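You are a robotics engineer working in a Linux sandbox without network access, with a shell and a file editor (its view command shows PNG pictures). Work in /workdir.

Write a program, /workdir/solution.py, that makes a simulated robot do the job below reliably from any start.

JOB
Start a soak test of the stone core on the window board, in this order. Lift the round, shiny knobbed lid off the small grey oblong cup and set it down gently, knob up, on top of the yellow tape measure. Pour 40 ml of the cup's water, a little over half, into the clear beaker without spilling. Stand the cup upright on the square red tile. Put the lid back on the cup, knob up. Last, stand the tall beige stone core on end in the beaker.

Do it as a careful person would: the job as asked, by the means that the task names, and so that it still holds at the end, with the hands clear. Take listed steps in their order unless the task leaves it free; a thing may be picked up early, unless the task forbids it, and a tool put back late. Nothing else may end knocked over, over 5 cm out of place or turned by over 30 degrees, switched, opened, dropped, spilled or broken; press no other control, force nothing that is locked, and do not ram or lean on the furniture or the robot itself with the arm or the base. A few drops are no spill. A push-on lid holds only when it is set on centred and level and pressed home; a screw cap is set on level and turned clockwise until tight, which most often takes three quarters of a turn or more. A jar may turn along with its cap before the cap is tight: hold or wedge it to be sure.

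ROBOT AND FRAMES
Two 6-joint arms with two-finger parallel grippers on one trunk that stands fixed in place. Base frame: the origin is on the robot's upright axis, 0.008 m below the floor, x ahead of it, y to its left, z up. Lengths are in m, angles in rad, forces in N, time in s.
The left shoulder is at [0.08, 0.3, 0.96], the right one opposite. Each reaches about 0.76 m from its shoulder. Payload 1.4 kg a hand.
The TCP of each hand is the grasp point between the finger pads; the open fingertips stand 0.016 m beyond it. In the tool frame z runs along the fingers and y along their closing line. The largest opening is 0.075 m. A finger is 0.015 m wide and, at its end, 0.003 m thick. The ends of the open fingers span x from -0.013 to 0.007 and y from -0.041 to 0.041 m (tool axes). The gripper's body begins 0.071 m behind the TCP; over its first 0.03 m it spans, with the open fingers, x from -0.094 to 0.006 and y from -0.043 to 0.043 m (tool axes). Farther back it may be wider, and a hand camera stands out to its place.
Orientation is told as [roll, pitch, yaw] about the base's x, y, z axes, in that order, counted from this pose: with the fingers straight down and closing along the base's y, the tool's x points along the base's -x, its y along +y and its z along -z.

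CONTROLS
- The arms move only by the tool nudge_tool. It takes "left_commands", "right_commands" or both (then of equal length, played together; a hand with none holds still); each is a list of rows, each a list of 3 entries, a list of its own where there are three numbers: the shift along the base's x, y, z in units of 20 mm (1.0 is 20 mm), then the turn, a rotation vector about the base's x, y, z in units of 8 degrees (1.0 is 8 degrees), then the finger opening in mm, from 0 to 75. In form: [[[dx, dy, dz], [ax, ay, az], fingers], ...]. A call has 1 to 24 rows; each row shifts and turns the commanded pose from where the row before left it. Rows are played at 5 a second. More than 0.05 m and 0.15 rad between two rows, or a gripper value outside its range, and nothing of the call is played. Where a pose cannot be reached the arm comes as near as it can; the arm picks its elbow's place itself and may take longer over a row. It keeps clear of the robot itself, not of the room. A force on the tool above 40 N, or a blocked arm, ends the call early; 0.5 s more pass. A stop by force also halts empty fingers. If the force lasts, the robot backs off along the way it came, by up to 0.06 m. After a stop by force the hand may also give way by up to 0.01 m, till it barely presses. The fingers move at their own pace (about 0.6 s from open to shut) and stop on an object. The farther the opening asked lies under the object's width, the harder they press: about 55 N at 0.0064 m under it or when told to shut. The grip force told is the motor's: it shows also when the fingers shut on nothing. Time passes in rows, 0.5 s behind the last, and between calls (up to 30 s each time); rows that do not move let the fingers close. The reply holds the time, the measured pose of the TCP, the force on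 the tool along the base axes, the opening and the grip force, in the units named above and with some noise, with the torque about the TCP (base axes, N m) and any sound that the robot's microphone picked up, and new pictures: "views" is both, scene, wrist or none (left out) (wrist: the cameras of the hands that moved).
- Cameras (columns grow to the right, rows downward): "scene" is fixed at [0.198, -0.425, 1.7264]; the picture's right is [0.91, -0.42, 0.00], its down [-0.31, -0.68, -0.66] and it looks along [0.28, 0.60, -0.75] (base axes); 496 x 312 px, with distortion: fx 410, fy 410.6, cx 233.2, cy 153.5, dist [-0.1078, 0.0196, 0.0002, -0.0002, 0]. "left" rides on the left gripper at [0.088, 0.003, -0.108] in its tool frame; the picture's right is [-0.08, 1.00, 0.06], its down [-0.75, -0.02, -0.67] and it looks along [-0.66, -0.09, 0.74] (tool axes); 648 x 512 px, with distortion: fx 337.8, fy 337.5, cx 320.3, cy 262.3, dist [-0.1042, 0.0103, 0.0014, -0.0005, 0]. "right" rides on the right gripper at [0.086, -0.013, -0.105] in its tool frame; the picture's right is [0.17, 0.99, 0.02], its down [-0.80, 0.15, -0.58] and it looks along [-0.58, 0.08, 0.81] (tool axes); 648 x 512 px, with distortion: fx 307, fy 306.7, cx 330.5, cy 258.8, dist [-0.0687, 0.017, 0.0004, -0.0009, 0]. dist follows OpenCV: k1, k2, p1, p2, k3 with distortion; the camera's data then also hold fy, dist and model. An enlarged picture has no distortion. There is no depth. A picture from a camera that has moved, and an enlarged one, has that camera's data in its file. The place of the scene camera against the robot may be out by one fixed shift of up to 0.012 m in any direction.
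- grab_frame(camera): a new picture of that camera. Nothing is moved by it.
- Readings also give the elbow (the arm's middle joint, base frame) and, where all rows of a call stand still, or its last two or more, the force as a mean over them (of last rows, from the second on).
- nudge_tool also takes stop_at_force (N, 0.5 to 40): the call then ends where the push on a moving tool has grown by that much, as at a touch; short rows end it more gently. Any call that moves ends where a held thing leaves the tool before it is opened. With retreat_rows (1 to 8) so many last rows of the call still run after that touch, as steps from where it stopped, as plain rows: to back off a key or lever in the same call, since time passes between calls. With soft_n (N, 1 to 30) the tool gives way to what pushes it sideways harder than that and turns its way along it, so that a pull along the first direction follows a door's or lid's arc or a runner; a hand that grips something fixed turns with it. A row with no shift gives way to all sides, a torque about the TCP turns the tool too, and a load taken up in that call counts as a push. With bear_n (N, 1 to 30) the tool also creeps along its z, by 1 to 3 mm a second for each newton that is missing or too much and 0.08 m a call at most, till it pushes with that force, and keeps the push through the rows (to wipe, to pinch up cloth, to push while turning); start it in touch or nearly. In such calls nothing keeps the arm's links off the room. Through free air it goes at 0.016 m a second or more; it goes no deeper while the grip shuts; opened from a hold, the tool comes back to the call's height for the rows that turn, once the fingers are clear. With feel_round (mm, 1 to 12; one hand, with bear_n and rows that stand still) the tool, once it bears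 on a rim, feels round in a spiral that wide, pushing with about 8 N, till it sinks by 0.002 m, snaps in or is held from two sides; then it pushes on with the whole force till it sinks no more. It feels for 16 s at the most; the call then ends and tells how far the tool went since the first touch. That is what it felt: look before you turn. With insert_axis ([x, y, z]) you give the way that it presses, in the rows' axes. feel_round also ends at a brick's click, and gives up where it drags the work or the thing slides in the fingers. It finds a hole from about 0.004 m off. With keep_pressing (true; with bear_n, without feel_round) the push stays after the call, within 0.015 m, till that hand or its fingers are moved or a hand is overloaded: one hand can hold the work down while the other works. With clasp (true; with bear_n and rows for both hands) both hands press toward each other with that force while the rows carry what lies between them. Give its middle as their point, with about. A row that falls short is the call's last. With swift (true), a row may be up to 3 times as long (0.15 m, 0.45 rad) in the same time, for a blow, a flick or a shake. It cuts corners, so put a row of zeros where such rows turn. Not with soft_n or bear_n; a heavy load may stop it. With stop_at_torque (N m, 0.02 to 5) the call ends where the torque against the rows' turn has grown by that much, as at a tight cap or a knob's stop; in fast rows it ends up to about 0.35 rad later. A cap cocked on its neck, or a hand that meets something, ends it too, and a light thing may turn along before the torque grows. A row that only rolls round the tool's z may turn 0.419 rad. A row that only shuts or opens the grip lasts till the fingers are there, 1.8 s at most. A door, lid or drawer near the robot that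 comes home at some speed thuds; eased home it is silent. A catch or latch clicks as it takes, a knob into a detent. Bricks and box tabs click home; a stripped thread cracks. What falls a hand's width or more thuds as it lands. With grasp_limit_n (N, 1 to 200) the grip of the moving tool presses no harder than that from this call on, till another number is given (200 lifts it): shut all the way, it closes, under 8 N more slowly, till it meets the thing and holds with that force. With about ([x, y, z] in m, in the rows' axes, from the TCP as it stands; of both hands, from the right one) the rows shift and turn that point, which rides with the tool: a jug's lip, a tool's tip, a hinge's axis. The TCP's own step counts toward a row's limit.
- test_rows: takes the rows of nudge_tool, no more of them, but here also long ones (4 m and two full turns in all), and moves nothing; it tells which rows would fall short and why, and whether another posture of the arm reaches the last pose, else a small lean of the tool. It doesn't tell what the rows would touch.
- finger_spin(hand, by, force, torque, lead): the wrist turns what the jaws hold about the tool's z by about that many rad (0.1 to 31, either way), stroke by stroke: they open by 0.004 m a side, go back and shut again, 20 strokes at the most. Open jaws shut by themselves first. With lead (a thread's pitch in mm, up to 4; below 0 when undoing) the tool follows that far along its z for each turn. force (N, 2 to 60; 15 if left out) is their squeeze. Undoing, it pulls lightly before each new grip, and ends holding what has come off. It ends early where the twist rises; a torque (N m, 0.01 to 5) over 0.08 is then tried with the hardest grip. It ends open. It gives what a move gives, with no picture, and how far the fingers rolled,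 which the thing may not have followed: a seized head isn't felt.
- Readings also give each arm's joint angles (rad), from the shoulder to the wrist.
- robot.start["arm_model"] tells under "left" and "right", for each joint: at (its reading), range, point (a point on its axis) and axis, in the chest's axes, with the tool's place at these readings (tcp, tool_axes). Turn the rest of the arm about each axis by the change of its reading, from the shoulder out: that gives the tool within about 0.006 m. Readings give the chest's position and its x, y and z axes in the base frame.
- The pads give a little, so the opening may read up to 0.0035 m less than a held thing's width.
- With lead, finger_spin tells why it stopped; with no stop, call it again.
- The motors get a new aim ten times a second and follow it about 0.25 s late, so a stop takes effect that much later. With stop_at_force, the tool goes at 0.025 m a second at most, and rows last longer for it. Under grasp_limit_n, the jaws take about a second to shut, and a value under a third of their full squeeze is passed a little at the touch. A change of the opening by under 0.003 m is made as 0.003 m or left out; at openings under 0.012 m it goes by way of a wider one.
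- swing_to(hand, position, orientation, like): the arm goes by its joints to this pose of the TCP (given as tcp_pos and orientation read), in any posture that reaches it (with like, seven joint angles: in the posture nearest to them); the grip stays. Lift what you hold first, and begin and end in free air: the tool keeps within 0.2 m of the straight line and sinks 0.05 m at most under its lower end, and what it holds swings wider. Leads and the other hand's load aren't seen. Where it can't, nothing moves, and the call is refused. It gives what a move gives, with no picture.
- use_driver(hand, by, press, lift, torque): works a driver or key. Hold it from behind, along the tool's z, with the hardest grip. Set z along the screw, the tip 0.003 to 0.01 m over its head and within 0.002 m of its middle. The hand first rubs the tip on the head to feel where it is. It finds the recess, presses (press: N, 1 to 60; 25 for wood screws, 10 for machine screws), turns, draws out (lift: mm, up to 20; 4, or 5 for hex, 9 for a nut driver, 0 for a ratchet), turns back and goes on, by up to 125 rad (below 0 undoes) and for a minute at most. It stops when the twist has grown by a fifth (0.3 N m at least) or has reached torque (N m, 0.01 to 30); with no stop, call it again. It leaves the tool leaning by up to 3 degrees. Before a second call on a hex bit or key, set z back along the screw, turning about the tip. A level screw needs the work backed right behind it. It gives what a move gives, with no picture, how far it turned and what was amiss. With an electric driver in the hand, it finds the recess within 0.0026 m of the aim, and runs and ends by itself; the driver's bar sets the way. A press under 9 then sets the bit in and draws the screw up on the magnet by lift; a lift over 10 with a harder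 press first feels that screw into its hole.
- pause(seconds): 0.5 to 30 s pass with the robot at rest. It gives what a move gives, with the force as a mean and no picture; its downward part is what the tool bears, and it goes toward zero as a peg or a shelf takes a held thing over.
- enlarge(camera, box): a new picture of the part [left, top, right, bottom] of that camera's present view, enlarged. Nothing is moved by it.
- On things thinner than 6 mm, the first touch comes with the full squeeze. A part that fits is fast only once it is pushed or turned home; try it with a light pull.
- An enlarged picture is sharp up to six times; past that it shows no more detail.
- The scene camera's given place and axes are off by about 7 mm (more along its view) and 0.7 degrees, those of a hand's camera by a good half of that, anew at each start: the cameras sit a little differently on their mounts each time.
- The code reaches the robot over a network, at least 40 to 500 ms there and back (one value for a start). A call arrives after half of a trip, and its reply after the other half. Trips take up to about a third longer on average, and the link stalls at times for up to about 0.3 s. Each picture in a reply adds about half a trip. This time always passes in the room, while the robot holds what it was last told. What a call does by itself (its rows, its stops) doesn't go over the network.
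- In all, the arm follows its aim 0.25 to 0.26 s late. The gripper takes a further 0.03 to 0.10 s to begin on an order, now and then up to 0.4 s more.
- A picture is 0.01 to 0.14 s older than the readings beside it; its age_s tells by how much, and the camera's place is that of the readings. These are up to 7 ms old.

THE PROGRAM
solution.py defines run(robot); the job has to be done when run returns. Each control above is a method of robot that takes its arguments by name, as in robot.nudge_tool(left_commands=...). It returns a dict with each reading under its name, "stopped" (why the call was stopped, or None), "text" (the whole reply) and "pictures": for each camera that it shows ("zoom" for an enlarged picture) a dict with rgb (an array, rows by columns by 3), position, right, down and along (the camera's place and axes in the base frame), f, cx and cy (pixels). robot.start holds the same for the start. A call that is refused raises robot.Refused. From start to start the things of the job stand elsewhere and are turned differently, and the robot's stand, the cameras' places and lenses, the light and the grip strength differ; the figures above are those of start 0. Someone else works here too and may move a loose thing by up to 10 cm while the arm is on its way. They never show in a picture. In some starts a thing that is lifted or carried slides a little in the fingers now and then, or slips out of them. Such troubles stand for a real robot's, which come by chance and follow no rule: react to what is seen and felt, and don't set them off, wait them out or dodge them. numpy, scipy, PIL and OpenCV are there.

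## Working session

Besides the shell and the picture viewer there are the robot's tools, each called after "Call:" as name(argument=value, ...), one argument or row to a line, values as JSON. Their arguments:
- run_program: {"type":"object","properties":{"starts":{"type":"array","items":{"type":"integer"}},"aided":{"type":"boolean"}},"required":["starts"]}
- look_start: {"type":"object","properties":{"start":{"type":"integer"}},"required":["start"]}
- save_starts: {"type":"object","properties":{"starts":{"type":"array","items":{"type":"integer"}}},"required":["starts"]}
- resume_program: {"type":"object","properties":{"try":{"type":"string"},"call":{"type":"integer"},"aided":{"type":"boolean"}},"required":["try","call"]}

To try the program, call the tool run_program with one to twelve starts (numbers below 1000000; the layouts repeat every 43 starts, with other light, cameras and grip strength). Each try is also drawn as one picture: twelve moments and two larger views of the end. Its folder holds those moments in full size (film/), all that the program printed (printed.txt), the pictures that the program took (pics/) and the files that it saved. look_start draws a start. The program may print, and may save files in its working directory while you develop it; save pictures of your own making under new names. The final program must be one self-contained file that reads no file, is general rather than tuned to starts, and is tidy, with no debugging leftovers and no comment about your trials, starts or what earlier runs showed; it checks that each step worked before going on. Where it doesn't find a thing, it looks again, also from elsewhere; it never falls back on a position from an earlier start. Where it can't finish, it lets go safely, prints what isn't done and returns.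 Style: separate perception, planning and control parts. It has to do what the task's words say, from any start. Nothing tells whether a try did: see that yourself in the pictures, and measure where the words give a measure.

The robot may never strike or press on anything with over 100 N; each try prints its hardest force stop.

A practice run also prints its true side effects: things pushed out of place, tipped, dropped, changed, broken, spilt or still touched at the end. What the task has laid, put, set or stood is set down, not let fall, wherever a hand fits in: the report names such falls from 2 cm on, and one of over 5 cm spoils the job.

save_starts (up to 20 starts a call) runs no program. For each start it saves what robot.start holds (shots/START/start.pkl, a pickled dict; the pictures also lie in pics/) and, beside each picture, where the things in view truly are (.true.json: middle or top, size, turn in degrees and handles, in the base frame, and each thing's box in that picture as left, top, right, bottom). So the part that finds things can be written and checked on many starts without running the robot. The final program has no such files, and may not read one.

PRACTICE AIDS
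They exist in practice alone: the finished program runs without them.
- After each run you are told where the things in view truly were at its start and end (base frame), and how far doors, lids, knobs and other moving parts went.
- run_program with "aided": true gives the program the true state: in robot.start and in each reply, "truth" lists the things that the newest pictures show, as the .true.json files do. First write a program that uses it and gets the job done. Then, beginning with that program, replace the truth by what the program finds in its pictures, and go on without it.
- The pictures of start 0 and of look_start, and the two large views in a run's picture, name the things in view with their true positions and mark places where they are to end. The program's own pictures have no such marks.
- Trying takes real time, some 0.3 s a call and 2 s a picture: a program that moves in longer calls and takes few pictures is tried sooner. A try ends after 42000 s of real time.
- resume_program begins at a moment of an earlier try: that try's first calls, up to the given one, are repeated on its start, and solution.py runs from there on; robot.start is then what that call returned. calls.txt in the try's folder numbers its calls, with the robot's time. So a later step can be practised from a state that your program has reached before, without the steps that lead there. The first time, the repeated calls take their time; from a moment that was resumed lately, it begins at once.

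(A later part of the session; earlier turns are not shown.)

```bash
cd /workdir && cut -c1-170 runs/036_start297/trace.txt | sed -n 1,330p
```

```text
[1 1s]    mv r 1 at [ 387 -218  886] err [-2.1 -0.4 -2.8] [-0.1  0.6  0.1] open 30.2
[2 3s]    mv r 6 at [ 347 -218  896] err [-0.6 -0.9 -2.9] [-0.   0.5  0.1] open 30.2
[3 6s]    mv r 8 at [ 257 -244 1060] err [-0.  -1.9  2.5] [-0.2 -0.2  0.1] open 30.2
[4 8s]    mv l 8 at [ 290  300 1060] err [-1.  -0.9 -0.3] [-0.1 -0.1 -0.1] open 75.0
[5 10s]    mv l 4 at [ 300  299 1080] err [ 0.2  0.6 -0.3] [ 0.2  0.3 -0.1] open 75.0
[7 12s]    mv l 6 at [ 339  180 1070] err [ 1.4  1.9 -0.4] [ 0.1 -0.5  0.1] open 75.0
[9 15s]    mv l 12 at [ 390  260 1169] err [-0.6  1.2  1.2] [ 0.1 -0.1  0.1] open 75.0
[11 18s]    mv l 7 at [ 300  199 1070] err [-0.5  0.8  1.1] [-0.1 -0.1 -0. ] open 75.0
[13 21s]    mv l 9 at [ 250  129 1140] err [ 0.4  1.1 -0.1] [0.2 0.3 0.1] open 75.0
[15 24s]    mv l 10 at [ 369   90 1079] err [ 0.3 -1.1  3. ] [-0.8 -0.4 -0. ] open 75.0
[17 27s]    mv l 8 at [ 299  280 1069] err [-0.6  1.7 -1.5] [ 0.1  0.2 -0. ] open 75.0
[19 32s]    mv l 13 at [ 380   39 1080] err [-0.4 -1.   0.8] [-0.2  0.2 -0. ] open 75.0
[21 45s]    mv r 3 at [ 248 -219 1060] err [-1.  -1.3  4.1] [-0.  -0.6  0.5] open 30.2
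[21 45s] == move right lid to tape measure pitch 60 cost 5.7
[22 50s]    mv l 21 at [ 229  430 1060] err [ 0.2 -0.6  1.1] [-0.  -0.1 -0. ] open 75.0
[23 52s]    mv r 6 at [ 219 -160 1099] err [ 0.7  0.3 -0.1] [-0.2  0.4  0.1] open 75.0
[25 55s]    mv r 8 at [ 340  -19 1100] err [-0.5 -0.6  0.8] [0.2 0.1 0. ] open 75.0
[27 57s]    mv r 6 at [ 329    0 1150] err [ 0.1 -1.   0.2] [-0.1  0.   0.1] open 75.0
[29 60s]    mv r 7 at [ 359  -79 1090] err [ 1.3  0.  -1.2] [-0.2 -0.1 -0. ] open 75.0
[30 60s]      align True [-11.7  -4.3   6.3] [ 0.5 -0.1 -0.1]
[30 60s]      align True [-9.5 -6.3  6.9] [ 0.4 -0.  -0.1]
[30 60s]      align True [-10.6  -5.9   7.8] [ 0.4 -0.2 -0. ]
[30 60s]      align True [-9.9 -6.   8.7] [ 0.7 -0.4 -0.2]
[30 60s] == move left lid to tape measure pitch 70 cost 5.9
[31 64s]    mv r 8 at [ 248 -219 1059] err [0.4 0.3 0.4] [ 0.2 -0.   0.4] open 75.0
[31 64s] >> left take lid cpu 14
[32 69s]    mv l 22 at [574 -76 989] err [ 0.6 -0.9  4.5] [-0.1 -0.3 -0.3] open 33.4
[33 69s]      align False [0. 0. 0.] [0. 0. 0.]
[33 69s]    look +lid 100/68 [ 1.3 -0.7  0.4] +cup 58/89 [-1.1  1.4  0.7] +core 100/98 [-0.1 -0.1  0.5] +beak 89/84 [-3.2  1.8  1.3]
[33 69s]      vs truth lid [-6 -8  5] cup [-8 -7  5] core [-8 -9  5] beak [-5 -7  5]
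[34 73s]    mv l 11 at [ 625 -118  962] err [ 1.7 -0.6  5.4] [ 0.  -0.4  0.1] open 33.4
[35 73s]      align False [0. 0. 0.] [0. 0. 0.]
[35 73s]    look +lid 59/80 [-2.8  2.2 -0.4] +cup 70/97 [-0.2 -0.7  0.5] +core 56/93 [-0.4  0.8  0.7] +beak 52/86 [-1.6  0.1  1.3]
[35 73s]      vs truth lid [-7 -8  4] cup [-8 -7  5] core [-8 -8  5] beak [-6 -7  5]
[36 74s]    mv l 1 at [ 624 -118  960] err [-0.6 -2.   0.2] [-0.   0.2 -0.2] open 33.4
[37 76s]    mv l 1 at [ 624 -118  960] err [-0.2 -1.9  4.4] [-0.1  0.1 -0.1] open 19.3
[38 77s]    mv l 1 at [ 624 -118  960] err [-0.7 -3.6  2.2] [-0.4 -0.3 -0.5] open 19.3
[39 78s]    mv l 5 at [ 624 -118  985] err [-0.1 -4.2  3.1] [-0.5 -0.4 -0.4] open 19.3
[40 78s]      align False [0. 0. 0.] [0. 0. 0.]
[40 78s]    look H:lid 96/73 [-5.1  0.1 -0.3][ 0.1 -0.7  0.1] +cup 78/95 [ 0.3 -0.7  1.3] +core 56/89 [0.8 0.4 1. ] +beak 31/87 [-0.4  0.7  1.7]
[40 78s]      vs truth cup [-8 -7  5] core [-8 -8  5] beak [-6 -7  5] lid [-6 -7  6] tilt 1.4/1
[41 80s]    mv l 3 at [ 624 -118  996] err [ 0.1 -3.3  0.8] [-0.6 -0.5 -0.3] open 19.3
[42 80s]      align False [0. 0. 0.] [0. 0. 0.]
[42 80s]    look H:lid 100/74 [ 0.1  0.  -0.2][ 0.  -0.1  0.1] +cup 75/91 [-0.2  1.1  1. ] +core 55/84 [ 0.5 -0.3  0.4] +beak 43/59 [5.  0.1 1.4]
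[42 80s]      vs truth cup [-8 -6  5] core [-7 -8  4] beak [-2 -7  5] lid [-6 -7  5] tilt 1.5/1
[42 80s] >> left put cpu 15
[42 80s] >> left inspect tape measure cpu 15
[43 84s]    mv l 10 at [573  33 981] err [ 0.7 -0.6 -0.2] [ 0.2 -0.2 -0.1] open 19.3
[44 84s]    look H:lid 100/59 [-0.6  0.2  1. ][-0.1  0.1  0.3] +cup 100/84 [-0.7 -0.9  0.3] +tape 100/80 [ 1.1  0.1 -0.9] +beak 70/83 [-4.3 -0.3  0.7] +tile 45/91 [1.1 1.
[44 84s]      vs truth cup [-9 -7  4] tape [-5 -7  4] beak [-3 -9  4] tile [-5 -7  4] lid [-5 -7  5] tilt 4.2/5
[45 87s]    mv l 5 at [616  69 965] err [ 2.3 -1.2  7.3] [-0.3 -0.9  0.1] open 19.3
[46 88s]    mv l 4 at [616  69 947] err [ 1.8 -1.2  7. ] [-0.3 -0.7 -0.1] open 19.3
[47 88s]    look H:lid 96/73 [-1.5  0.2  2.8][0.1 0.3 0.7] +cup 48/98 [ 2.5 -2.3 -0.5] +tape 100/83 [ 0.5  0.3 -1. ] +tile 51/91 [ 0.2 -0.1  0.2]
[47 88s]      vs truth cup [-7 -7  4] tape [-5 -7  4] tile [-5 -7  4] lid [-5 -8  4] tilt 0.8/0
[48 90s]    mv l 1 at [617  70 947] err [ 0.1 -0.8 -0.1] [ 0.  -0.2 -0.1] open 19.3
[49 92s]    mv l 5 at [617  70 937] err [ 0.3 -0.6  3.5] [-0.  -0.2 -0.1] open 19.3
[49 92s] >> left let_go cpu 16
[50 93s]    mv l 1 at [617  70 937] err [ 1.  -0.8  3.5] [-0.1 -0.5 -0.1] open 19.3
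[51 94s]    mv l 1 at [617  70 937] err [ 0.2 -1.8  3.1] [-0.1 -0.3 -0.2] open 33.4
[52 96s]    mv l 8 at [555  92 965] err [-0.2  0.7 -6.7] [ 0.6  0.7 -0. ] open 33.4
[52 96s] >> left inspect lid cpu 16
[53 96s]      align True [-0.2  0.1 -0.9] [0.1 0.1 0. ]
[53 96s]    look +lid 100/83 [ 1.6 -1.5 -0.1] +cup 87/94 [ 0.4 -2.7 -0.4] +tape 47/79 [ 1.9 -2.  -0.1] +beak 40/68 [-3.2  1.   0.5] +tile 74/94 [ 0.4 -0.8  0.5]
[53 96s]      vs truth lid [-4 -8  4] cup [-8 -8  4] tape [-5 -8  4] beak [-4 -9  4] tile [-5 -8  4]
[53 96s] == move right cup to spot pitch 50 cost 18.9
[54 104s]    mv l 17 at [ 230  430 1059] err [ 0.9 -1.1  0.6] [-0.1  0.  -0.1] open 33.4
[54 104s] >> right take cup cpu 20
[55 108s]    mv r 13 at [ 590 -127  961] err [-0.4 -0.4  1.7] [-0.1 -0.3  0.4] open 75.0
[56 108s]      align True [ 0.4 -0.6 -0.4] [-0.   0.   0.1]
[56 108s]    look +lid 100/75 [-1.7  1.6  0. ] +cup 100/93 [ 0.7 -0.8  0.4] +tape 41/82 [-1.9  0.4  0.2] +core 44/92 [-2.4  0.5  0.5] +beak 70/60 [-2.7  1.   0.7] +tile 3
[56 108s]      vs truth lid [-6 -7  4] cup [-8 -8  5] tape [-6 -7  5] core [-10  -8   5] beak [-5 -8  4] tile [-5 -8  4]
[57 111s]    mv r 8 at [ 644 -124  918] err [-1.1 -0.8  0.8] [-0.1 -0.   0.1] open 75.0
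[58 111s]    look .lid 24/45 [2.5 1.8 0.2] +cup 100/96 [-0.8  0.4  0.4] +beak 49/72 [-0.5 -0.4  0.1] +tile 31/94 [4.2 2.9 0.1]
[58 111s]      vs truth cup [-8 -8  5] beak [-5 -8  4] tile [-5 -8  4]
[59 112s]    mv r 1 at [ 643 -124  917] err [0.6 0.  1.8] [ 0.1 -0.2 -0.2] open 75.0
[60 113s]    mv r 1 at [ 643 -124  917] err [0.4 0.4 1.2] [ 0.2 -0.1 -0. ] open 58.6
[61 114s]    mv r 1 at [ 643 -124  917] err [2.3 0.9 2. ] [ 0.3 -0.8  0.1] open 58.4
[62 116s]    mv r 5 at [ 643 -124  942] err [ 0.5 -0.1 -5.4] [-0.1  0.1 -0.1] open 58.4
[63 116s]    look H:cup 100/97 [-1.9 -0.1 -0.7][-0.3 -1.6 -0.5] .lid 29/86 [2.1 1.2 0.1] .tape 21/86 [-1.3 -2.  -0. ] +beak 53/84 [-0.4 -0.8  0.4] +tile 33/92 [3.7 2.1 0.
[63 116s]      vs truth beak [-5 -8  4] tile [-5 -8  4] cup [-8 -9  5] tilt 0.2/0
[63 116s] >> right put cpu 21
[64 119s]    mv r 8 at [548 -50 942] err [-0.3 -1.8 -6.7] [-0.7  0.7  0.2] open 58.4
[65 121s]    mv r 4 at [548 -50 924] err [-0.6 -0.3 -2.6] [-0.1 -0.   0.1] open 58.4
[66 121s]      align True [ 0.7  1.  -0.2] [ 0.1 -0.1  0.1]
[66 121s]    look H:cup 100/94 [-0.9  0.  -0.8][-0.3 -0.9 -0.1] +lid 92/60 [ 9.7  2.9 -0.6] +tape 47/84 [ 5.4  2.  -0.4] +core 47/94 [ 2.4 -2.1  0.7] +tile 47/58 [ 2.2  4
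[66 121s]      vs truth lid [-5 -8  3] tape [-4 -7  4] core [-9 -8  5] tile [-6 -6  3] cup [-7 -8  4] tilt 0.1/0
[67 123s]    mv r 5 at [548 -50 914] err [0.2 0.3 2.3] [ 0.2 -0.4  0.1] open 58.4
[67 123s] >> right let_go cpu 21
[68 124s]    mv r 1 at [548 -50 914] err [0.3 0.5 2.3] [ 0.2 -0.7  0. ] open 58.4
[69 125s]    mv r 1 at [548 -50 914] err [ 0.2 -0.6  1.2] [ 0.2 -0.6 -0. ] open 74.3
[70 128s]    mv r 8 at [495 -45 959] err [-0.3 -0.6 -4.1] [-0.3  0.3  0.2] open 74.3
[70 128s] >> right inspect cup cpu 21
[71 131s]    mv r 4 at [476 -46 998] err [ 1.1 -1.  -3.3] [-0.2  0.2 -0. ] open 74.3
[72 131s]    look +lid 100/78 [-1.4  0.9 -0.1] +cup 100/96 [-0.3  0.1 -0.2] +tape 46/91 [-2.8  0.1  0.4] +core 100/96 [ 1.  -0.8  0.1] +beak 66/62 [ 1.7  0.9 -0.3] +tile 
[72 131s]      vs truth lid [-6 -7  4] cup [-6 -7  4] tape [-6 -6  5] core [-8 -8  4] beak [-5 -8  3] tile [-5 -8  3]
[72 131s] == move left cup to tile pitch 80 cost 14.4
[72 131s] >> right measure_water cpu 23
[73 134s]    mv r 5 at [ 459  -45 1027] err [ 0.6 -0.3  1.5] [ 0.2 -0.5  0.2] open 74.3
[74 134s]    look +lid 99/75 [ 0.  -0.1 -0.5] +cup 100/97 [ 0.   0.  -0.7] +tape 40/94 [-1.1 -0.7 -0. ] +core 100/93 [ 0.8 -0.4 -0. ] +beak 89/77 [ 0.9 -0.5 -0.5] +tile 1
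[74 134s]      vs truth lid [-6 -7  4] cup [-6 -7  3] tape [-6 -7  5] core [-8 -8  4] beak [-5 -8  3] tile [-5 -8  3]
[75 134s] == water 70.6
[76 139s]    mv r 11 at [ 248 -219 1059] err [-0.7 -0.5  1. ] [-0.2 -0.1  0.4] open 74.3
[76 139s] >> left take cup cpu 25
[77 143s]    mv l 19 at [446 -39 951] err [ 0.5 -0.9  1.5] [-0.3 -0.3  0.1] open 73.3
[78 143s]      align False [0. 0. 0.] [0. 0. 0.]
[78 143s]    look +lid 74/76 [ 7.6  2.6 -0.4] +cup 100/94 [ 0.2 -0.2 -0.9] +tape 83/81 [24.3  4.3  0.9] +core 69/95 [ 1.7 -1.3 -0.1] +beak 39/78 [-0.4  0.3 -0.5] +tile 72
[78 143s]      vs truth lid [-6 -7  4] cup [-6 -7  3] tape [ -5 -10   5] core [-8 -8  4] beak [-5 -8  3] tile [-4 -8  3]
[79 146s]    mv l 9 at [515 -46 924] err [ 0.8 -1.1  2. ] [-0.1 -0.   0.3] open 73.3
[80 146s]      align False [0. 0. 0.] [0. 0. 0.]
[80 146s]    look +lid 66/64 [ 2.4  0.9 -0.3] +cup 100/98 [-0.2  0.1 -0.5] +tape 84/59 [0.2 3.6 1.1] +core 38/97 [ 0.7 -1.   0.1] +beak 35/89 [3.8 0.1 0.6] .tile 47/9 [ 4
[80 146s]      vs truth lid [-5 -7  4] cup [-6 -7  4] tape [-6 -6  6] core [-8 -8  4] beak [-5 -8  3]
[81 148s]    mv l 1 at [515 -46 924] err [ 1.6 -0.9  1.2] [-0.3  0.  -0.4] open 73.3
[82 149s]    mv l 1 at [515 -46 924] err [ 1.2 -1.8  1.9] [-0.2 -0.2 -0.3] open 59.2
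[83 150s]    mv l 1 at [515 -46 924] err [ 2.  -0.1  2.4] [-0.2 -0.3 -0.2] open 59.2
[84 153s] !! STOPPED stopped in row 5 (left hand): the held thing left the tool; the commanded pose is now the measured one ['time_s: 152.7', 'stopped in row 5 (left hand
[84 153s] !! TROUBLE in take the left arm stopped: stopped in row 5 (left hand): the held thing left the tool; the commanded pose is now the measured one
[84 153s] >> left back_off cpu 25
[85 154s]    mv l 1 at [518 -48 956] err [ 0.5 -0.7  2.6] [-0.3 -0.5 -0. ] open 73.9
[86 157s]    mv l 9 at [449 -40 984] err [ 0.1  0.  -1.7] [ 0.3 -0.4  0.1] open 73.9
[87 159s]    mv l 8 at [ 420  -27 1009] err [ 0.6 -0.9  1.5] [-0.5 -0.4  0.3] open 73.9
[88 159s]      align True [ 0.2 -0.4  0.7] [-0.1 -0.1 -0. ]
[88 159s]    look +lid 96/89 [ 0.2 -0.4 -0.5] +cup 100/93 [-5.4  2.5 -0.2] +tape 48/72 [-0.7 -1.1 -0.2] +core 82/95 [-0.  -1.3 -0.1] +beak 100/79 [-0.8 -0.6  0.3]
[88 159s]      vs truth lid [-5 -7  4] cup [-7 -7  4] tape [-6 -8  4] core [-8 -9  4] beak [-5 -8  4]
[88 159s] == move left cup to tile pitch 80 cost 14.5
[88 159s] >> left take cup cpu 27
[89 164s]    mv l 7 at [444 -36 952] err [-1.4  0.6  2.1] [-0.2 -0.4 -0. ] open 73.9
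[90 164s]      align False [0. 0. 0.] [0. 0. 0.]
[90 164s]    look +lid 73/64 [13.9  4.5 -0.1] +cup 100/90 [ 1.1 -0.7 -0.4] +tape 67/70 [18.8  4.1  1.1] +core 77/95 [ 0.8 -0.2 -0. ] +beak 47/83 [-2.4 -0.1  0. ] +tile 66
[90 164s]      vs truth lid [-5 -6  4] cup [-7 -8  4] tape [-6 -8  6] core [-8 -8  4] beak [-5 -9  3] tile [-4 -8  3]
[91 167s]    mv l 9 at [512 -46 925] err [-0.7  0.6  2.7] [-0.4 -0.3  0.3] open 73.9
[92 167s]      align False [0. 0. 0.] [0. 0. 0.]
[92 167s]    look +lid 50/69 [16.1  4.5 -0.2] +cup 100/98 [0.1 0.1 0.2] +tape 84/48 [8.7 4.8 0.9] +core 45/97 [-0.8  1.   0.1] +beak 41/93 [-7.6 -0.6 -1. ] .tile 45/28 [ 
[92 167s]      vs truth lid [-2 -7  4] cup [-7 -8  4] tape [-6 -7  5] core [-8 -8  4] beak [-5 -9  2]
[93 169s]    mv l 1 at [512 -46 924] err [1.1 0.1 0.1] [-0.2  0.  -0.3] open 73.9
[94 170s]    mv l 1 at [512 -46 924] err [ 0.9 -0.1  0.4] [-0.2 -0.1 -0.2] open 59.0
[95 171s]    mv l 1 at [512 -46 924] err [1.7 0.7 0.8] [-0.1 -0.1 -0.4] open 59.0
[96 173s]    mv l 5 at [512 -46 949] err [ 1.8 -0.7 -2.3] [-0.  -0.1 -0.1] open 59.0
[97 173s]      align False [0. 0. 0.] [0. 0. 0.]
[97 173s]    look H:cup 98/79 [10.1  1.5 -1.8][-0.1  4.5  0.2] +lid 73/53 [-4.1 -1.8  0.3] +tape 100/76 [ 3.5  0.1 -0.1] +core 40/97 [-3.2  2.5 -0.1] +beak 48/69 [-2.3  0
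[97 173s]      vs truth lid [-2 -7  4] tape [-6 -8  4] core [-9 -9  4] beak [-5 -9  5] cup [-5 -8  6] tilt 4.5/1
[98 176s]    mv l 10 at [ 512  -46 1045] err [ 1.4  0.1 -6.2] [ 0.4  0.3 -0.1] open 59.0
[99 176s]      align False [0. 0. 0.] [0. 0. 0.]
[99 176s]    look H:cup 98/94 [ 3.5 -0.3 -3.6][-0.1  1.1  0.6] +lid 62/77 [-0.4  0.7 -0.1] +beak 31/70 [-1.5  0.2  1.1]
[99 176s]      vs truth lid [-3 -6  4] beak [-5 -9  5] cup [-8 -7  2] tilt 6.1/2
[99 176s] >> left put cpu 28
[100 178s]    mv l 6 at [513 -46 961] err [-0.4  1.6  0.8] [-0.1 -0.   0.1] open 59.0
[101 180s]    mv l 4 at [513 -46 943] err [-0.5  0.9  0.4] [0.1 0.1 0.1] open 59.0
[102 180s]      align False [0. 0. 0.] [0. 0. 0.]
[102 180s]    look H:cup 98/91 [-0.  -0.1 -0.1][ 0.1 -0.   0. ] +lid 54/66 [15.3  7.6 -0.2] +tape 84/64 [6.5 3.8 0.5] +core 37/97 [1.2 1.5 0.2] +beak 73/47 [-3.5  1.  -0.
[102 180s]      vs truth lid [-1 -4  4] tape [-6 -7  5] core [-7 -8  4] beak [-5 -8  3] cup [-7 -7  2] tilt 0.1/5
[103 182s]    mv l 5 at [513 -46 933] err [-0.2 -0.2  4.4] [-0.3 -0.3  0.1] open 59.0
[103 182s] >> left let_go cpu 29
[104 183s]    mv l 1 at [513 -46 933] err [ 0.  -0.2  4.3] [-0.3 -0.5  0. ] open 59.0
[105 184s] !! TRUE MOVE gauging cup [0.54, -0.043, 0.898] [0.535, -0.042, 0.895] 1
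[105 184s]    mv l 1 at [513 -46 933] err [0.5 0.5 4.8] [-0.4 -0.6  0.2] open 74.1
[106 187s]    mv l 9 at [444 -36 961] err [-0.2  1.4 -2.8] [0.4 0.2 0.2] open 74.1
[106 187s] >> left inspect cup cpu 29
[107 187s]      align False [0. 0. 0.] [0. 0. 0.]
[107 187s]    look +lid 74/73 [-1.3 -2.5  0.2] +cup 100/86 [-5.6  1.9  0.3] +tape 84/76 [15.9 -0.6  0.6] +core 69/95 [-2.7  1.7 -0.2] +beak 47/81 [-1.7 -0.5  0.9] +tile 6
[107 187s]      vs truth lid [ 0 -6  4] cup [-1 -9  4] tape [ -5 -11   5] core [-8 -8  4] beak [-5 -9  4] tile [-7 -3  3]
[107 187s] !! TROUBLE in take the cup slid in the fingers
[107 187s] >> left back_off cpu 30
[108 191s]    mv l 9 at [375 -26 989] err [ 0.9 -0.3 -1.8] [ 0.1 -0.4  0.2] open 74.1
[108 191s] == move left cup to tile pitch 80 cost 14.6
[108 191s] >> left take cup cpu 30
[109 193s]    mv l 5 at [444 -37 952] err [-0.2  0.1  3. ] [-0.3 -0.5 -0.1] open 74.1
[110 193s]      align False [0. 0. 0.] [0. 0. 0.]
[110 193s]    look +lid 74/68 [ 0.5  0.3 -0.2] +cup 100/86 [-5.   1.  -0.2] +tape 83/82 [24.2  6.6  1. ] +core 75/95 [ 0.1 -0.   0.1] +beak 44/81 [-1.2  0.1  0.1] +tile 7
[110 193s]      vs truth lid [ 0 -6  4] cup [-2 -9  4] tape [ -5 -11   6] core [-8 -8  4] beak [-5 -9  4] tile [-6 -5  3]
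[111 196s]    mv l 9 at [512 -46 925] err [0.5 0.2 1.1] [-0.5 -0.1 -0.1] open 74.1
[112 196s]      align False [0. 0. 0.] [0. 0. 0.]
[112 196s]    look +lid 68/48 [-3.3 -1.4  0.2] +cup 100/96 [-5.2  1.   0.5] +tape 85/49 [4.4 4.3 0.3] +core 44/97 [-0.9  1.2  0.2] +beak 41/88 [-4.4 -0.8  0.1] .tile 40/3
[112 196s]      vs truth lid [-1 -6  4] cup [-2 -9  5] tape [-5 -9  5] core [-8 -8  4] beak [-5 -9  3]
[113 198s]    mv l 1 at [512 -46 925] err [ 0.4 -0.4  3.5] [-0.7 -0.6 -0. ] open 59.4
[114 199s]    mv l 1 at [512 -46 925] err [ 1.7 -0.5  3.8] [-0.5 -0.7 -0.1] open 59.4
[115 201s]    mv l 5 at [512 -46 950] err [ 0.7 -1.  -0.7] [-0.1 -0.3 -0.1] open 59.4
[116 201s]      align False [0. 0. 0.] [0. 0. 0.]
[116 201s]    look H:cup 96/96 [ 1.4  0.6 -6. ][-0.3  0.2  0.3] +lid 74/70 [-4.7 -0.9  0.6] +tape 100/81 [4.3 2.4 0.3] +core 37/97 [-2.5  2.3  0. ] +beak 73/81 [2.1 1.3 1
[116 201s]      vs truth lid [-1 -6  5] tape [-6 -8  5] core [-8 -9  4] beak [-5 -8  5] cup [-8 -7  5] tilt 0.6/1
[117 204s]    mv l 10 at [ 512  -46 1040] err [ 1.4  0.2 -5.6] [ 0.4  0.4 -0.2] open 59.2
[118 204s]      align False [0. 0. 0.] [0. 0. 0.]
[118 204s]    look H:cup 98/99 [-3.9  0.1 -1.3][0.4 0.8 0.2] +lid 77/71 [-2.9 -0.3  0.2] +beak 71/74 [-1.4  0.8  1.4]
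[118 204s]      vs truth lid [-2 -5  4] beak [-5 -7  5] cup [-7 -6  5] tilt 2.1/2
[118 204s] >> left pour cpu 31
[118 204s] >> left inspect beaker cpu 31
[119 207s]    mv l 7 at [ 586  -65 1006] err [-0.7 -0.1  3. ] [-0.1 -0.2 -0. ] open 59.2
[120 207s]      align False [0. 0. 0.] [0. 0. 0.]
[120 207s]    look H:cup 98/97 [ 0.   0.1 -0.1][-0.3 -0.   0.2] +lid 32/98 [-5.8 -1.7  0.1] +core 47/96 [ 1.2 -1.4 -0.4] +beak 100/79 [-1.3  0.   0.3]
[120 207s]      vs truth lid [-2 -5  4] core [-8 -9  4] beak [-6 -7  4] cup [-7 -7  3] tilt 16.3/16
[121 210s]    mv l 11 at [ 686    1 1023] err [-0.7  1.7  3.2] [-0.3 -0.2  0.2] open 59.2
[122 214s]    mv l 14 at [ 709   17 1023] err [-0.7  0.8  0.8] [-0.6 -0.1 -0.1] open 59.2
[123 214s]      align False [0. 0. 0.] [0. 0. 0.]
[123 214s]    look H:cup 98/96 [-0.  -0.2 -0. ][-0.3  0.1 -0. ] +core 40/95 [-0.9  3.1 -0. ] +beak 74/89 [-1.  -0.6  0.6]
[123 214s]      vs truth core [-9 -8  4] beak [-7 -8  4] cup [-7 -8  5] tilt 50.1/50
[124 220s]    mv l 24 at [ 711   15 1017] err [1.5 0.2 8.3] [-0.6 -0.9 -0. ] open 59.0
[125 224s]    mv l 16 at [ 686    1 1023] err [ 1.1  0.6 -4.1] [ 0.2 -0.2 -0.1] open 59.0
[125 224s] >> left put cpu 32
[125 224s] >> left inspect tile cpu 32
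[126 228s]    mv l 18 at [667 258 997] err [1.2 1.5 5.5] [-0.2 -0.7  0.2] open 59.0
[127 228s]      align True [0.2 0.5 0.5] [ 0.  -0.1  0.1]
[127 228s]    look H:cup 98/93 [ 0.2 -0.3 -0.3][0.6 0.2 0.2] +tile 76/97 [ 0.6 -3.1  0.4]
[127 228s]      vs truth tile [-6 -8  4] cup [-5 -8  3] tilt 15.9/16
[128 231s]    mv l 6 at [748 249 969] err [0.1 0.6 6. ] [-0.1 -0.8  0. ] open 59.0
[129 232s]    mv l 4 at [748 249 951] err [0.2 0.7 5.6] [-0.  -0.9  0.1] open 59.0
[130 232s]      align False [0. 0. 0.] [0. 0. 0.]
[130 232s]    look H:cup 98/97 [ 0.1 -0.1 -0.1][ 0.  -0.1  0.1] +tile 71/80 [0.8 1.5 0.5]
[130 232s]      vs truth tile [-5 -7  4] cup [-5 -8  5] tilt 0.9/1
[131 234s]    mv l 1 at [748 251 951] err [0.2 0.4 2.7] [-0.  -0.3 -0.2] open 59.0
[132 235s]    mv l 1 at [748 251 951] err [0.4 0.6 0.6] [ 0.  -0.1  0.1] open 59.0
[133 237s]    mv l 5 at [748 251 941] err [0.6 0.1 3.5] [ 0.  -0.8  0. ] open 59.0
[133 237s] >> left let_go cpu 32
[134 238s]    mv l 1 at [748 251 941] err [0.6 0.2 3.7] [-0.  -0.9  0.2] open 59.0
[135 239s]    mv l 1 at [748 251 941] err [1.1 1.3 4.9] [-0.1 -1.1  0.3] open 74.1
[136 242s]    mv l 9 at [680 263 969] err [ 0.9 -0.1 -7.3] [-0.2  0.9 -0. ] open 74.1
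[136 242s] >> left inspect cup cpu 32
[137 245s]    mv l 7 at [660 256 966] err [-0.   0.2  3.4] [-0.1 -0.6 -0. ] open 74.1
[138 245s]    look +cup 100/78 [-0.6  0.2  0.9] +tile 86/98 [-0.1 -0.8  1. ]
[138 245s]      vs truth cup [-4 -8  5] tile [-5 -8  4]
[138 245s] >> left measure_water cpu 34
[139 250s]    mv l 13 at [678 215 991] err [ 1.   1.  -6.1] [-0.2  0.7 -0.2] open 74.1
[140 250s]    look +cup 100/96 [-0.8 -0.3  1.3] +beak 73/58 [ 0.6 -1.   0.5] +tile 59/97 [0.  0.1 1.8]
[140 250s]      vs truth cup [-5 -8  5] beak [-6 -8  4] tile [-5 -7  5]
[141 250s] == water 35.4
[141 250s] >> left back_off cpu 36
[142 254s]    mv l 8 at [ 625  219 1036] err [ 1.5 -0.4 -4. ] [-0.1  0.3 -0.3] open 74.1
[142 254s] == move left cup to tile pitch 80 cost 14.3
[142 254s] >> left take cup cpu 36
[143 258s]    mv l 13 at [675 264 973] err [-0.4  1.2  2.6] [-0.  -0.3  0.1] open 74.1
[144 258s]      align False [0. 0. 0.] [0. 0. 0.]
[144 258s]    look +cup 79/94 [ 0.6  0.3 -0.2] +tile 67/96 [0.2 0.7 0.1]
[144 258s]      vs truth cup [-5 -7  3] tile [-5 -7  3]
[145 261s]    mv l 9 at [743 253 944] err [-0.4 -0.2  6.2] [-0.2 -0.8 -0.1] open 74.1
[146 261s]      align False [0. 0. 0.] [0. 0. 0.]
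[146 261s]    look +cup 83/93 [-0.   0.6 -0.2] +tile 64/91 [0.5 0.1 0. ]
[146 261s]      vs truth cup [-5 -7  3] tile [-5 -7  3]
[147 262s]    mv l 1 at [743 253 943] err [ 0.5  0.1 -0.9] [ 0.3  0.2 -0. ] open 74.1
[148 264s]    mv l 1 at [743 253 943] err [ 0.7 -0.   0.3] [0.1 0.  0. ] open 59.0
[149 264s]    mv l 1 at [743 253 943] err [ 1.  -0.4  0.9] [ 0.1 -0.2  0.1] open 59.0
[150 266s]    mv l 5 at [743 253 968] err [ 3.  -0.3 -0.2] [ 0.  -0.7  0.1] open 59.0
[151 266s]      align False [0. 0. 0.] [0. 0. 0.]
[151 266s]    look H:cup 98/99 [-0.9 -0.  -0.1][ 0.1 -0.1 -0. ] +tile 63/95 [0.8 0.6 1.7]
[151 266s]      vs truth tile [-4 -6  5] cup [-5 -7  5] tilt 0.8/1
[152 269s]    mv l 8 at [ 743  253 1034] err [  1.4  -0.6 -11.8] [0.1 1.2 0.1] open 59.0
[153 269s]      align False [0. 0. 0.] [0. 0. 0.]
[153 269s]    look H:cup 98/95 [-0.9  0.  -0.1][ 0.2 -0.1  0. ]
[153 269s]      vs truth cup [-6 -7  5] tilt 1.2/1
[153 269s] >> left pour cpu 37
[153 269s] >> left inspect beaker cpu 37
[154 275s]    mv l 21 at [ 584  -66 1005] err [-3.2  0.3 -2.5] [ 0.6  0.5 -0. ] open 58.8
[155 275s]    look H:cup 91/76 [-8.1  3.  -1.3][ 0.1 -2.4  2. ] +lid 38/92 [-5.1 -2.   0.1] +core 50/94 [ 3.2 -3.9 -0.6] +beak 96/76 [0.1 0.5 0.7]
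[155 275s]      vs truth lid [-5 -6  4] core [-7 -9  4] beak [-6 -8  4] cup [-8 -7  5] tilt 13.4/19
[156 278s]    mv l 10 at [ 682    0 1016] err [-1.   3.1  2.2] [-0.  -0.   0.4] open 58.8
[157 282s]    mv l 15 at [ 711   23 1015] err [ 0.9  1.1 -5.2] [-0.3  0.5 -0.1] open 58.8
[158 282s]      align False [0. 0. 0.] [0. 0. 0.]
[158 282s]    look H:cup 97/91 [ 1.1 -0.7 -2.8][0.1 6.5 0.6] +core 43/88 [-1.5  0.1  0.2] +beak 63/75 [ 0.1 -0.2  1. ]
[158 282s]      vs truth core [-8 -9  4] beak [-6 -8  4] cup [-7 -9  5] tilt 60.8/61
[159 283s]    mv l 1 at [ 710   26 1016] err [ 0.1  0.2 -6.5] [0.7 1.  0. ] open 58.8
[160 284s]    mv l 1 at [ 710   26 1016] err [-1.1  0.3  0.3] [-0.1 -0.  -0.1] open 58.8
[161 290s]    mv l 24 at [ 711   26 1015] err [-0.4 -0.4  3.2] [-0.1 -0.1 -0.1] open 58.8
[162 294s] !! TRUE MOVE test beaker [0.742, -0.02, 0.902] [0.737, -0.057, 0.902] 0
[162 294s]    mv l 17 at [ 682    0 1016] err [ 2.1  4.2 -5.6] [0.4 0.3 0.7] open 58.8
[162 294s] >> left put cpu 38
[162 294s] >> left inspect tile cpu 38
[163 298s]    mv l 13 at [701 208 983] err [ 0.2  2.5 -6. ] [-0.2  0.4  0.2] open 58.8
[164 298s]    look H:cup 98/90 [ 0.7  0.7 -1.4][0.2 0.5 0.4] +tile 69/87 [-1.7 -2.   1. ]
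[164 298s]      vs truth tile [-5 -8  4] cup [-4 -9  5] tilt 19.4/22
[165 300s]    mv l 6 at [742 251 961] err [-0.1  0.1  0.9] [-0.1 -0.   0.2] open 58.8
[166 302s]    mv l 4 at [742 251 943] err [-0.3  0.4  2. ] [-0.1 -0.   0.2] open 58.8
[167 302s]      align False [0. 0. 0.] [0. 0. 0.]
[167 302s]    look H:cup 98/95 [ 0.8  0.9 -1.5][-0.1  0.6  0.3] +tile 88/86 [-0.3  0.4  0.2]
[167 302s]      vs truth tile [-5 -7  4] cup [-5 -8  4] tilt 0.6/2
[168 303s]    mv l 1 at [743 251 943] err [-1.3  0.4 -4.1] [-0.1  0.8 -0.1] open 58.8
[169 304s]    mv l 1 at [743 251 943] err [0.7 1.5 1.3] [-0.2 -0.3  0.2] open 58.8
[170 305s]    mv l 1 at [743 251 943] err [ 0.8 -0.6  2. ] [-0.2 -0.3  0.2] open 58.8
[171 306s]    mv l 1 at [743 251 943] err [ 0.6 -1.8 -0.3] [-0.1 -0.1 -0.4] open 58.8
[172 307s]    mv l 1 at [743 251 943] err [ 0.3 -0.1 -1.7] [ 0.3  0.1 -0. ] open 58.8
[173 308s]    mv l 5 at [743 251 933] err [-0.1 -0.8  4.3] [ 0.3 -0.6 -0. ] open 58.8
[173 308s] >> left let_go cpu 38
[174 309s]    mv l 1 at [743 251 933] err [0.8 0.4 4.1] [ 0.3 -0.8  0.1] open 58.8
[175 310s]    mv l 1 at [743 251 933] err [0.9 0.2 4.6] [ 0.3 -0.8  0.1] open 73.7
[176 313s]    mv l 9 at [674 262 961] err [ 0.4  0.9 -5.4] [0.2 0.5 0. ] open 73.7
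[176 313s] >> left inspect cup cpu 38
[177 313s]      align False [0. 0. 0.] [0. 0. 0.]
[177 313s]    look +cup 100/97 [-1.7 -0.9  0.5] +tile 100/81 [ 0.4 -0.2  1.1]
[177 313s]      vs truth cup [-4 -8  4] tile [-5 -8  5]
[177 313s] >> left measure_water cpu 40
[178 319s]    mv l 14 at [ 617  218 1042] err [ 1.4  0.8 -0.4] [-0.6  0.1 -0.1] open 73.7
[179 319s]    look .lid 23/78 [-1.2 -1.2  0. ] +cup 100/95 [-0.4 -0.9  0.3] +beak 100/27 [-3.6  1.7  0.1] +beak 100/27 [-3.6  1.7  0.1] +tile 71/96 [ 0.2 -0.4  1.1]
[179 319s]      vs truth cup [-4 -9  4] beak [ -7 -10   3] tile [-5 -8  5]
[180 319s] == water 31.0
[180 319s] == move left lid to cup pitch 70 cost 6.0
[180 319s] >> left take lid cpu 42
[181 325s]    mv l 12 at [555  93 970] err [ 0.9  1.2 -2. ] [-0.1 -0.   0.2] open 32.5
[182 325s]      align True [-0.5 -0.5 -0.7] [ 0.   0.1 -0.1]
[182 325s]    look +lid 99/65 [ 1.6 -2.2 -0.3] +cup 71/93 [-4.4 -1.  -0. ] +tape 47/75 [ 1.5 -0.2 -0.4] +beak 66/74 [ 2.1 -0.3 -0.3] +tile 57/93 [ 0.5 -0.3  0.3]
[182 325s]      vs truth lid [-6 -8  4] cup [-5 -8  4] tape [-5 -8  4] beak [ -6 -10   3] tile [-5 -8  4]
[183 328s]    mv l 8 at [616  69 942] err [0.6 0.5 3.4] [-0.4 -0.8  0.2] open 32.5
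[184 328s]      align True [0.2 0.1 0.8] [-0.  -0.1  0. ]
[184 328s]    look +lid 69/79 [ 2.2 -1.   0.1] +cup 60/94 [1.1 0.2 0.6] +tape 68/70 [ 0.1 -0.4  0.4] +beak 53/83 [-1.2  0.9  0.4] +tile 43/92 [0.1 0.8 0.3]
[184 328s]      vs truth lid [-5 -8  4] cup [-5 -9  4] tape [-5 -8  5] beak [ -6 -10   4] tile [-5 -8  4]
[185 330s]    mv l 1 at [616  69 942] err [-0.   0.7  0. ] [-0.   0.1 -0.2] open 32.5
[186 331s]    mv l 1 at [616  69 942] err [0.3 0.7 0.7] [-0.1 -0.  -0.2] open 19.3
[187 332s]    mv l 1 at [616  69 942] err [0.6 0.3 0.8] [-0.1 -0.  -0.3] open 19.3
[188 333s]    mv l 5 at [616  69 967] err [ 1.2 -0.3 -2.1] [-0.2 -0.2 -0.3] open 19.3
[189 333s]      align True [-0.1  0.4 -1. ] [0.1 0.2 0.1]
[189 333s]    look H:lid 96/64 [-2.3 -0.2  4.4][-0.3 -0.7  0.2] +cup 57/98 [-0.4  0.2  0.8] +tape 100/90 [ 0.8 -0.7 -1.3] +beak 61/76 [-0.6  0.1  0.4] +tile 43/91 [2.2 0.
[189 333s]      vs truth cup [-5 -8  4] tape [-4 -9  3] beak [ -6 -10   4] tile [-5 -8  4] lid [-6 -8  5] tilt 0.3/0
[190 336s]    mv l 5 at [616  69 996] err [ -1.4   1.6 -11.6] [ 0.4  1.2 -0.1] open 19.3
[191 336s]    look H:lid 96/65 [-2.7 -0.3  5.4][-0.2 -0.6  0.1] +cup 58/91 [0.3 0.3 0.7] +tape 93/88 [-0.9  1.2 -1.3] +beak 67/77 [-0.8  1.2  0.1] +tile 38/93 [ 2.   0.9 
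[191 336s]      vs truth cup [-5 -8  4] tape [-5 -8  3] beak [-6 -9  4] tile [-4 -8  3] lid [-6 -7  4] tilt 1.3/1
[191 336s] >> left put cpu 43
[191 336s] >> left inspect cup cpu 43
[192 339s]    mv l 7 at [ 673  154 1001] err [-1.3  1.3 -0.5] [ 0.2 -0.  -0.2] open 19.3
[193 339s]      align True [ 0.3 -0.1  0.9] [-0.1 -0.2  0. ]
[193 339s]    look H:lid 97/53 [-2.3  0.6  4.7][-0.2 -0.7  0.7] H:lid 100/66 [-10.4   0.4  15.8][-0.3 -4.4  0.7] +cup 100/70 [0.2 0.3 0.2] .tape 26/72 [-2.9  1.1 -0.4] .b
[193 339s]      vs truth cup [-5 -8  4] tile [-5 -8  4] lid [-6 -8  3] tilt 5.0/5
[194 343s]    mv l 8 at [ 754  248 1006] err [-0.4  1.8  0.4] [-0.1  0.1 -0. ] open 19.3
[195 344s]    mv l 4 at [754 248 988] err [-0.7  2.2 -4.6] [ 0.1  0.7 -0. ] open 19.3
[196 344s]    look H:lid 97/46 [-3.5 -0.   2.3][-1.  -6.  -0.5] H:lid 98/59 [-14.2   0.4  20.9][ 0.6 -8.3  0.4] +cup 76/98 [-0.1  0.2  0.1] +tile 39/95 [-1.4  0.1  1.1]
[196 344s]      vs truth cup [-5 -8  4] tile [-7 -8  4] lid [18 -7 10] tilt 7.6/1
[197 347s] !! TRUE MOVE gauging cup [0.768, 0.256, 0.914] [0.76, 0.255, 0.914] 0
[197 347s]    mv l 1 at [733 247 986] err [ 1.7  3.  -1.3] [ 0.2 -0.7  0.3] open 19.3
[198 348s]    mv l 1 at [733 247 986] err [-2.2 -1.1 -1.4] [-0.1  0.6 -0.1] open 19.3
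[199 348s]    mv l 1 at [733 247 986] err [ 0.3 -2.1  4.9] [-0.1 -0.3 -0.2] open 19.1
[200 349s]    mv l 1 at [733 247 986] err [ 0.2 -0.8  0.6] [-0.3 -0.1 -0.1] open 19.1
[201 351s]    mv l 5 at [733 247 976] err [ 4.2 -0.1  7.7] [-0.3 -1.4  0.2] open 19.1
[201 351s] >> left let_go cpu 45
[202 352s]    mv l 1 at [733 247 976] err [ 4.  -0.3  8. ] [-0.3 -1.6  0.2] open 19.1
[203 353s]    mv l 1 at [733 247 976] err [ 4.  -0.3  5.1] [-0.3 -1.4  0.2] open 33.2
[204 356s]    mv l 10 at [ 671  246 1009] err [ 0.5 -0.5 -4.3] [ 0.1  0.2 -0. ] open 33.2
```

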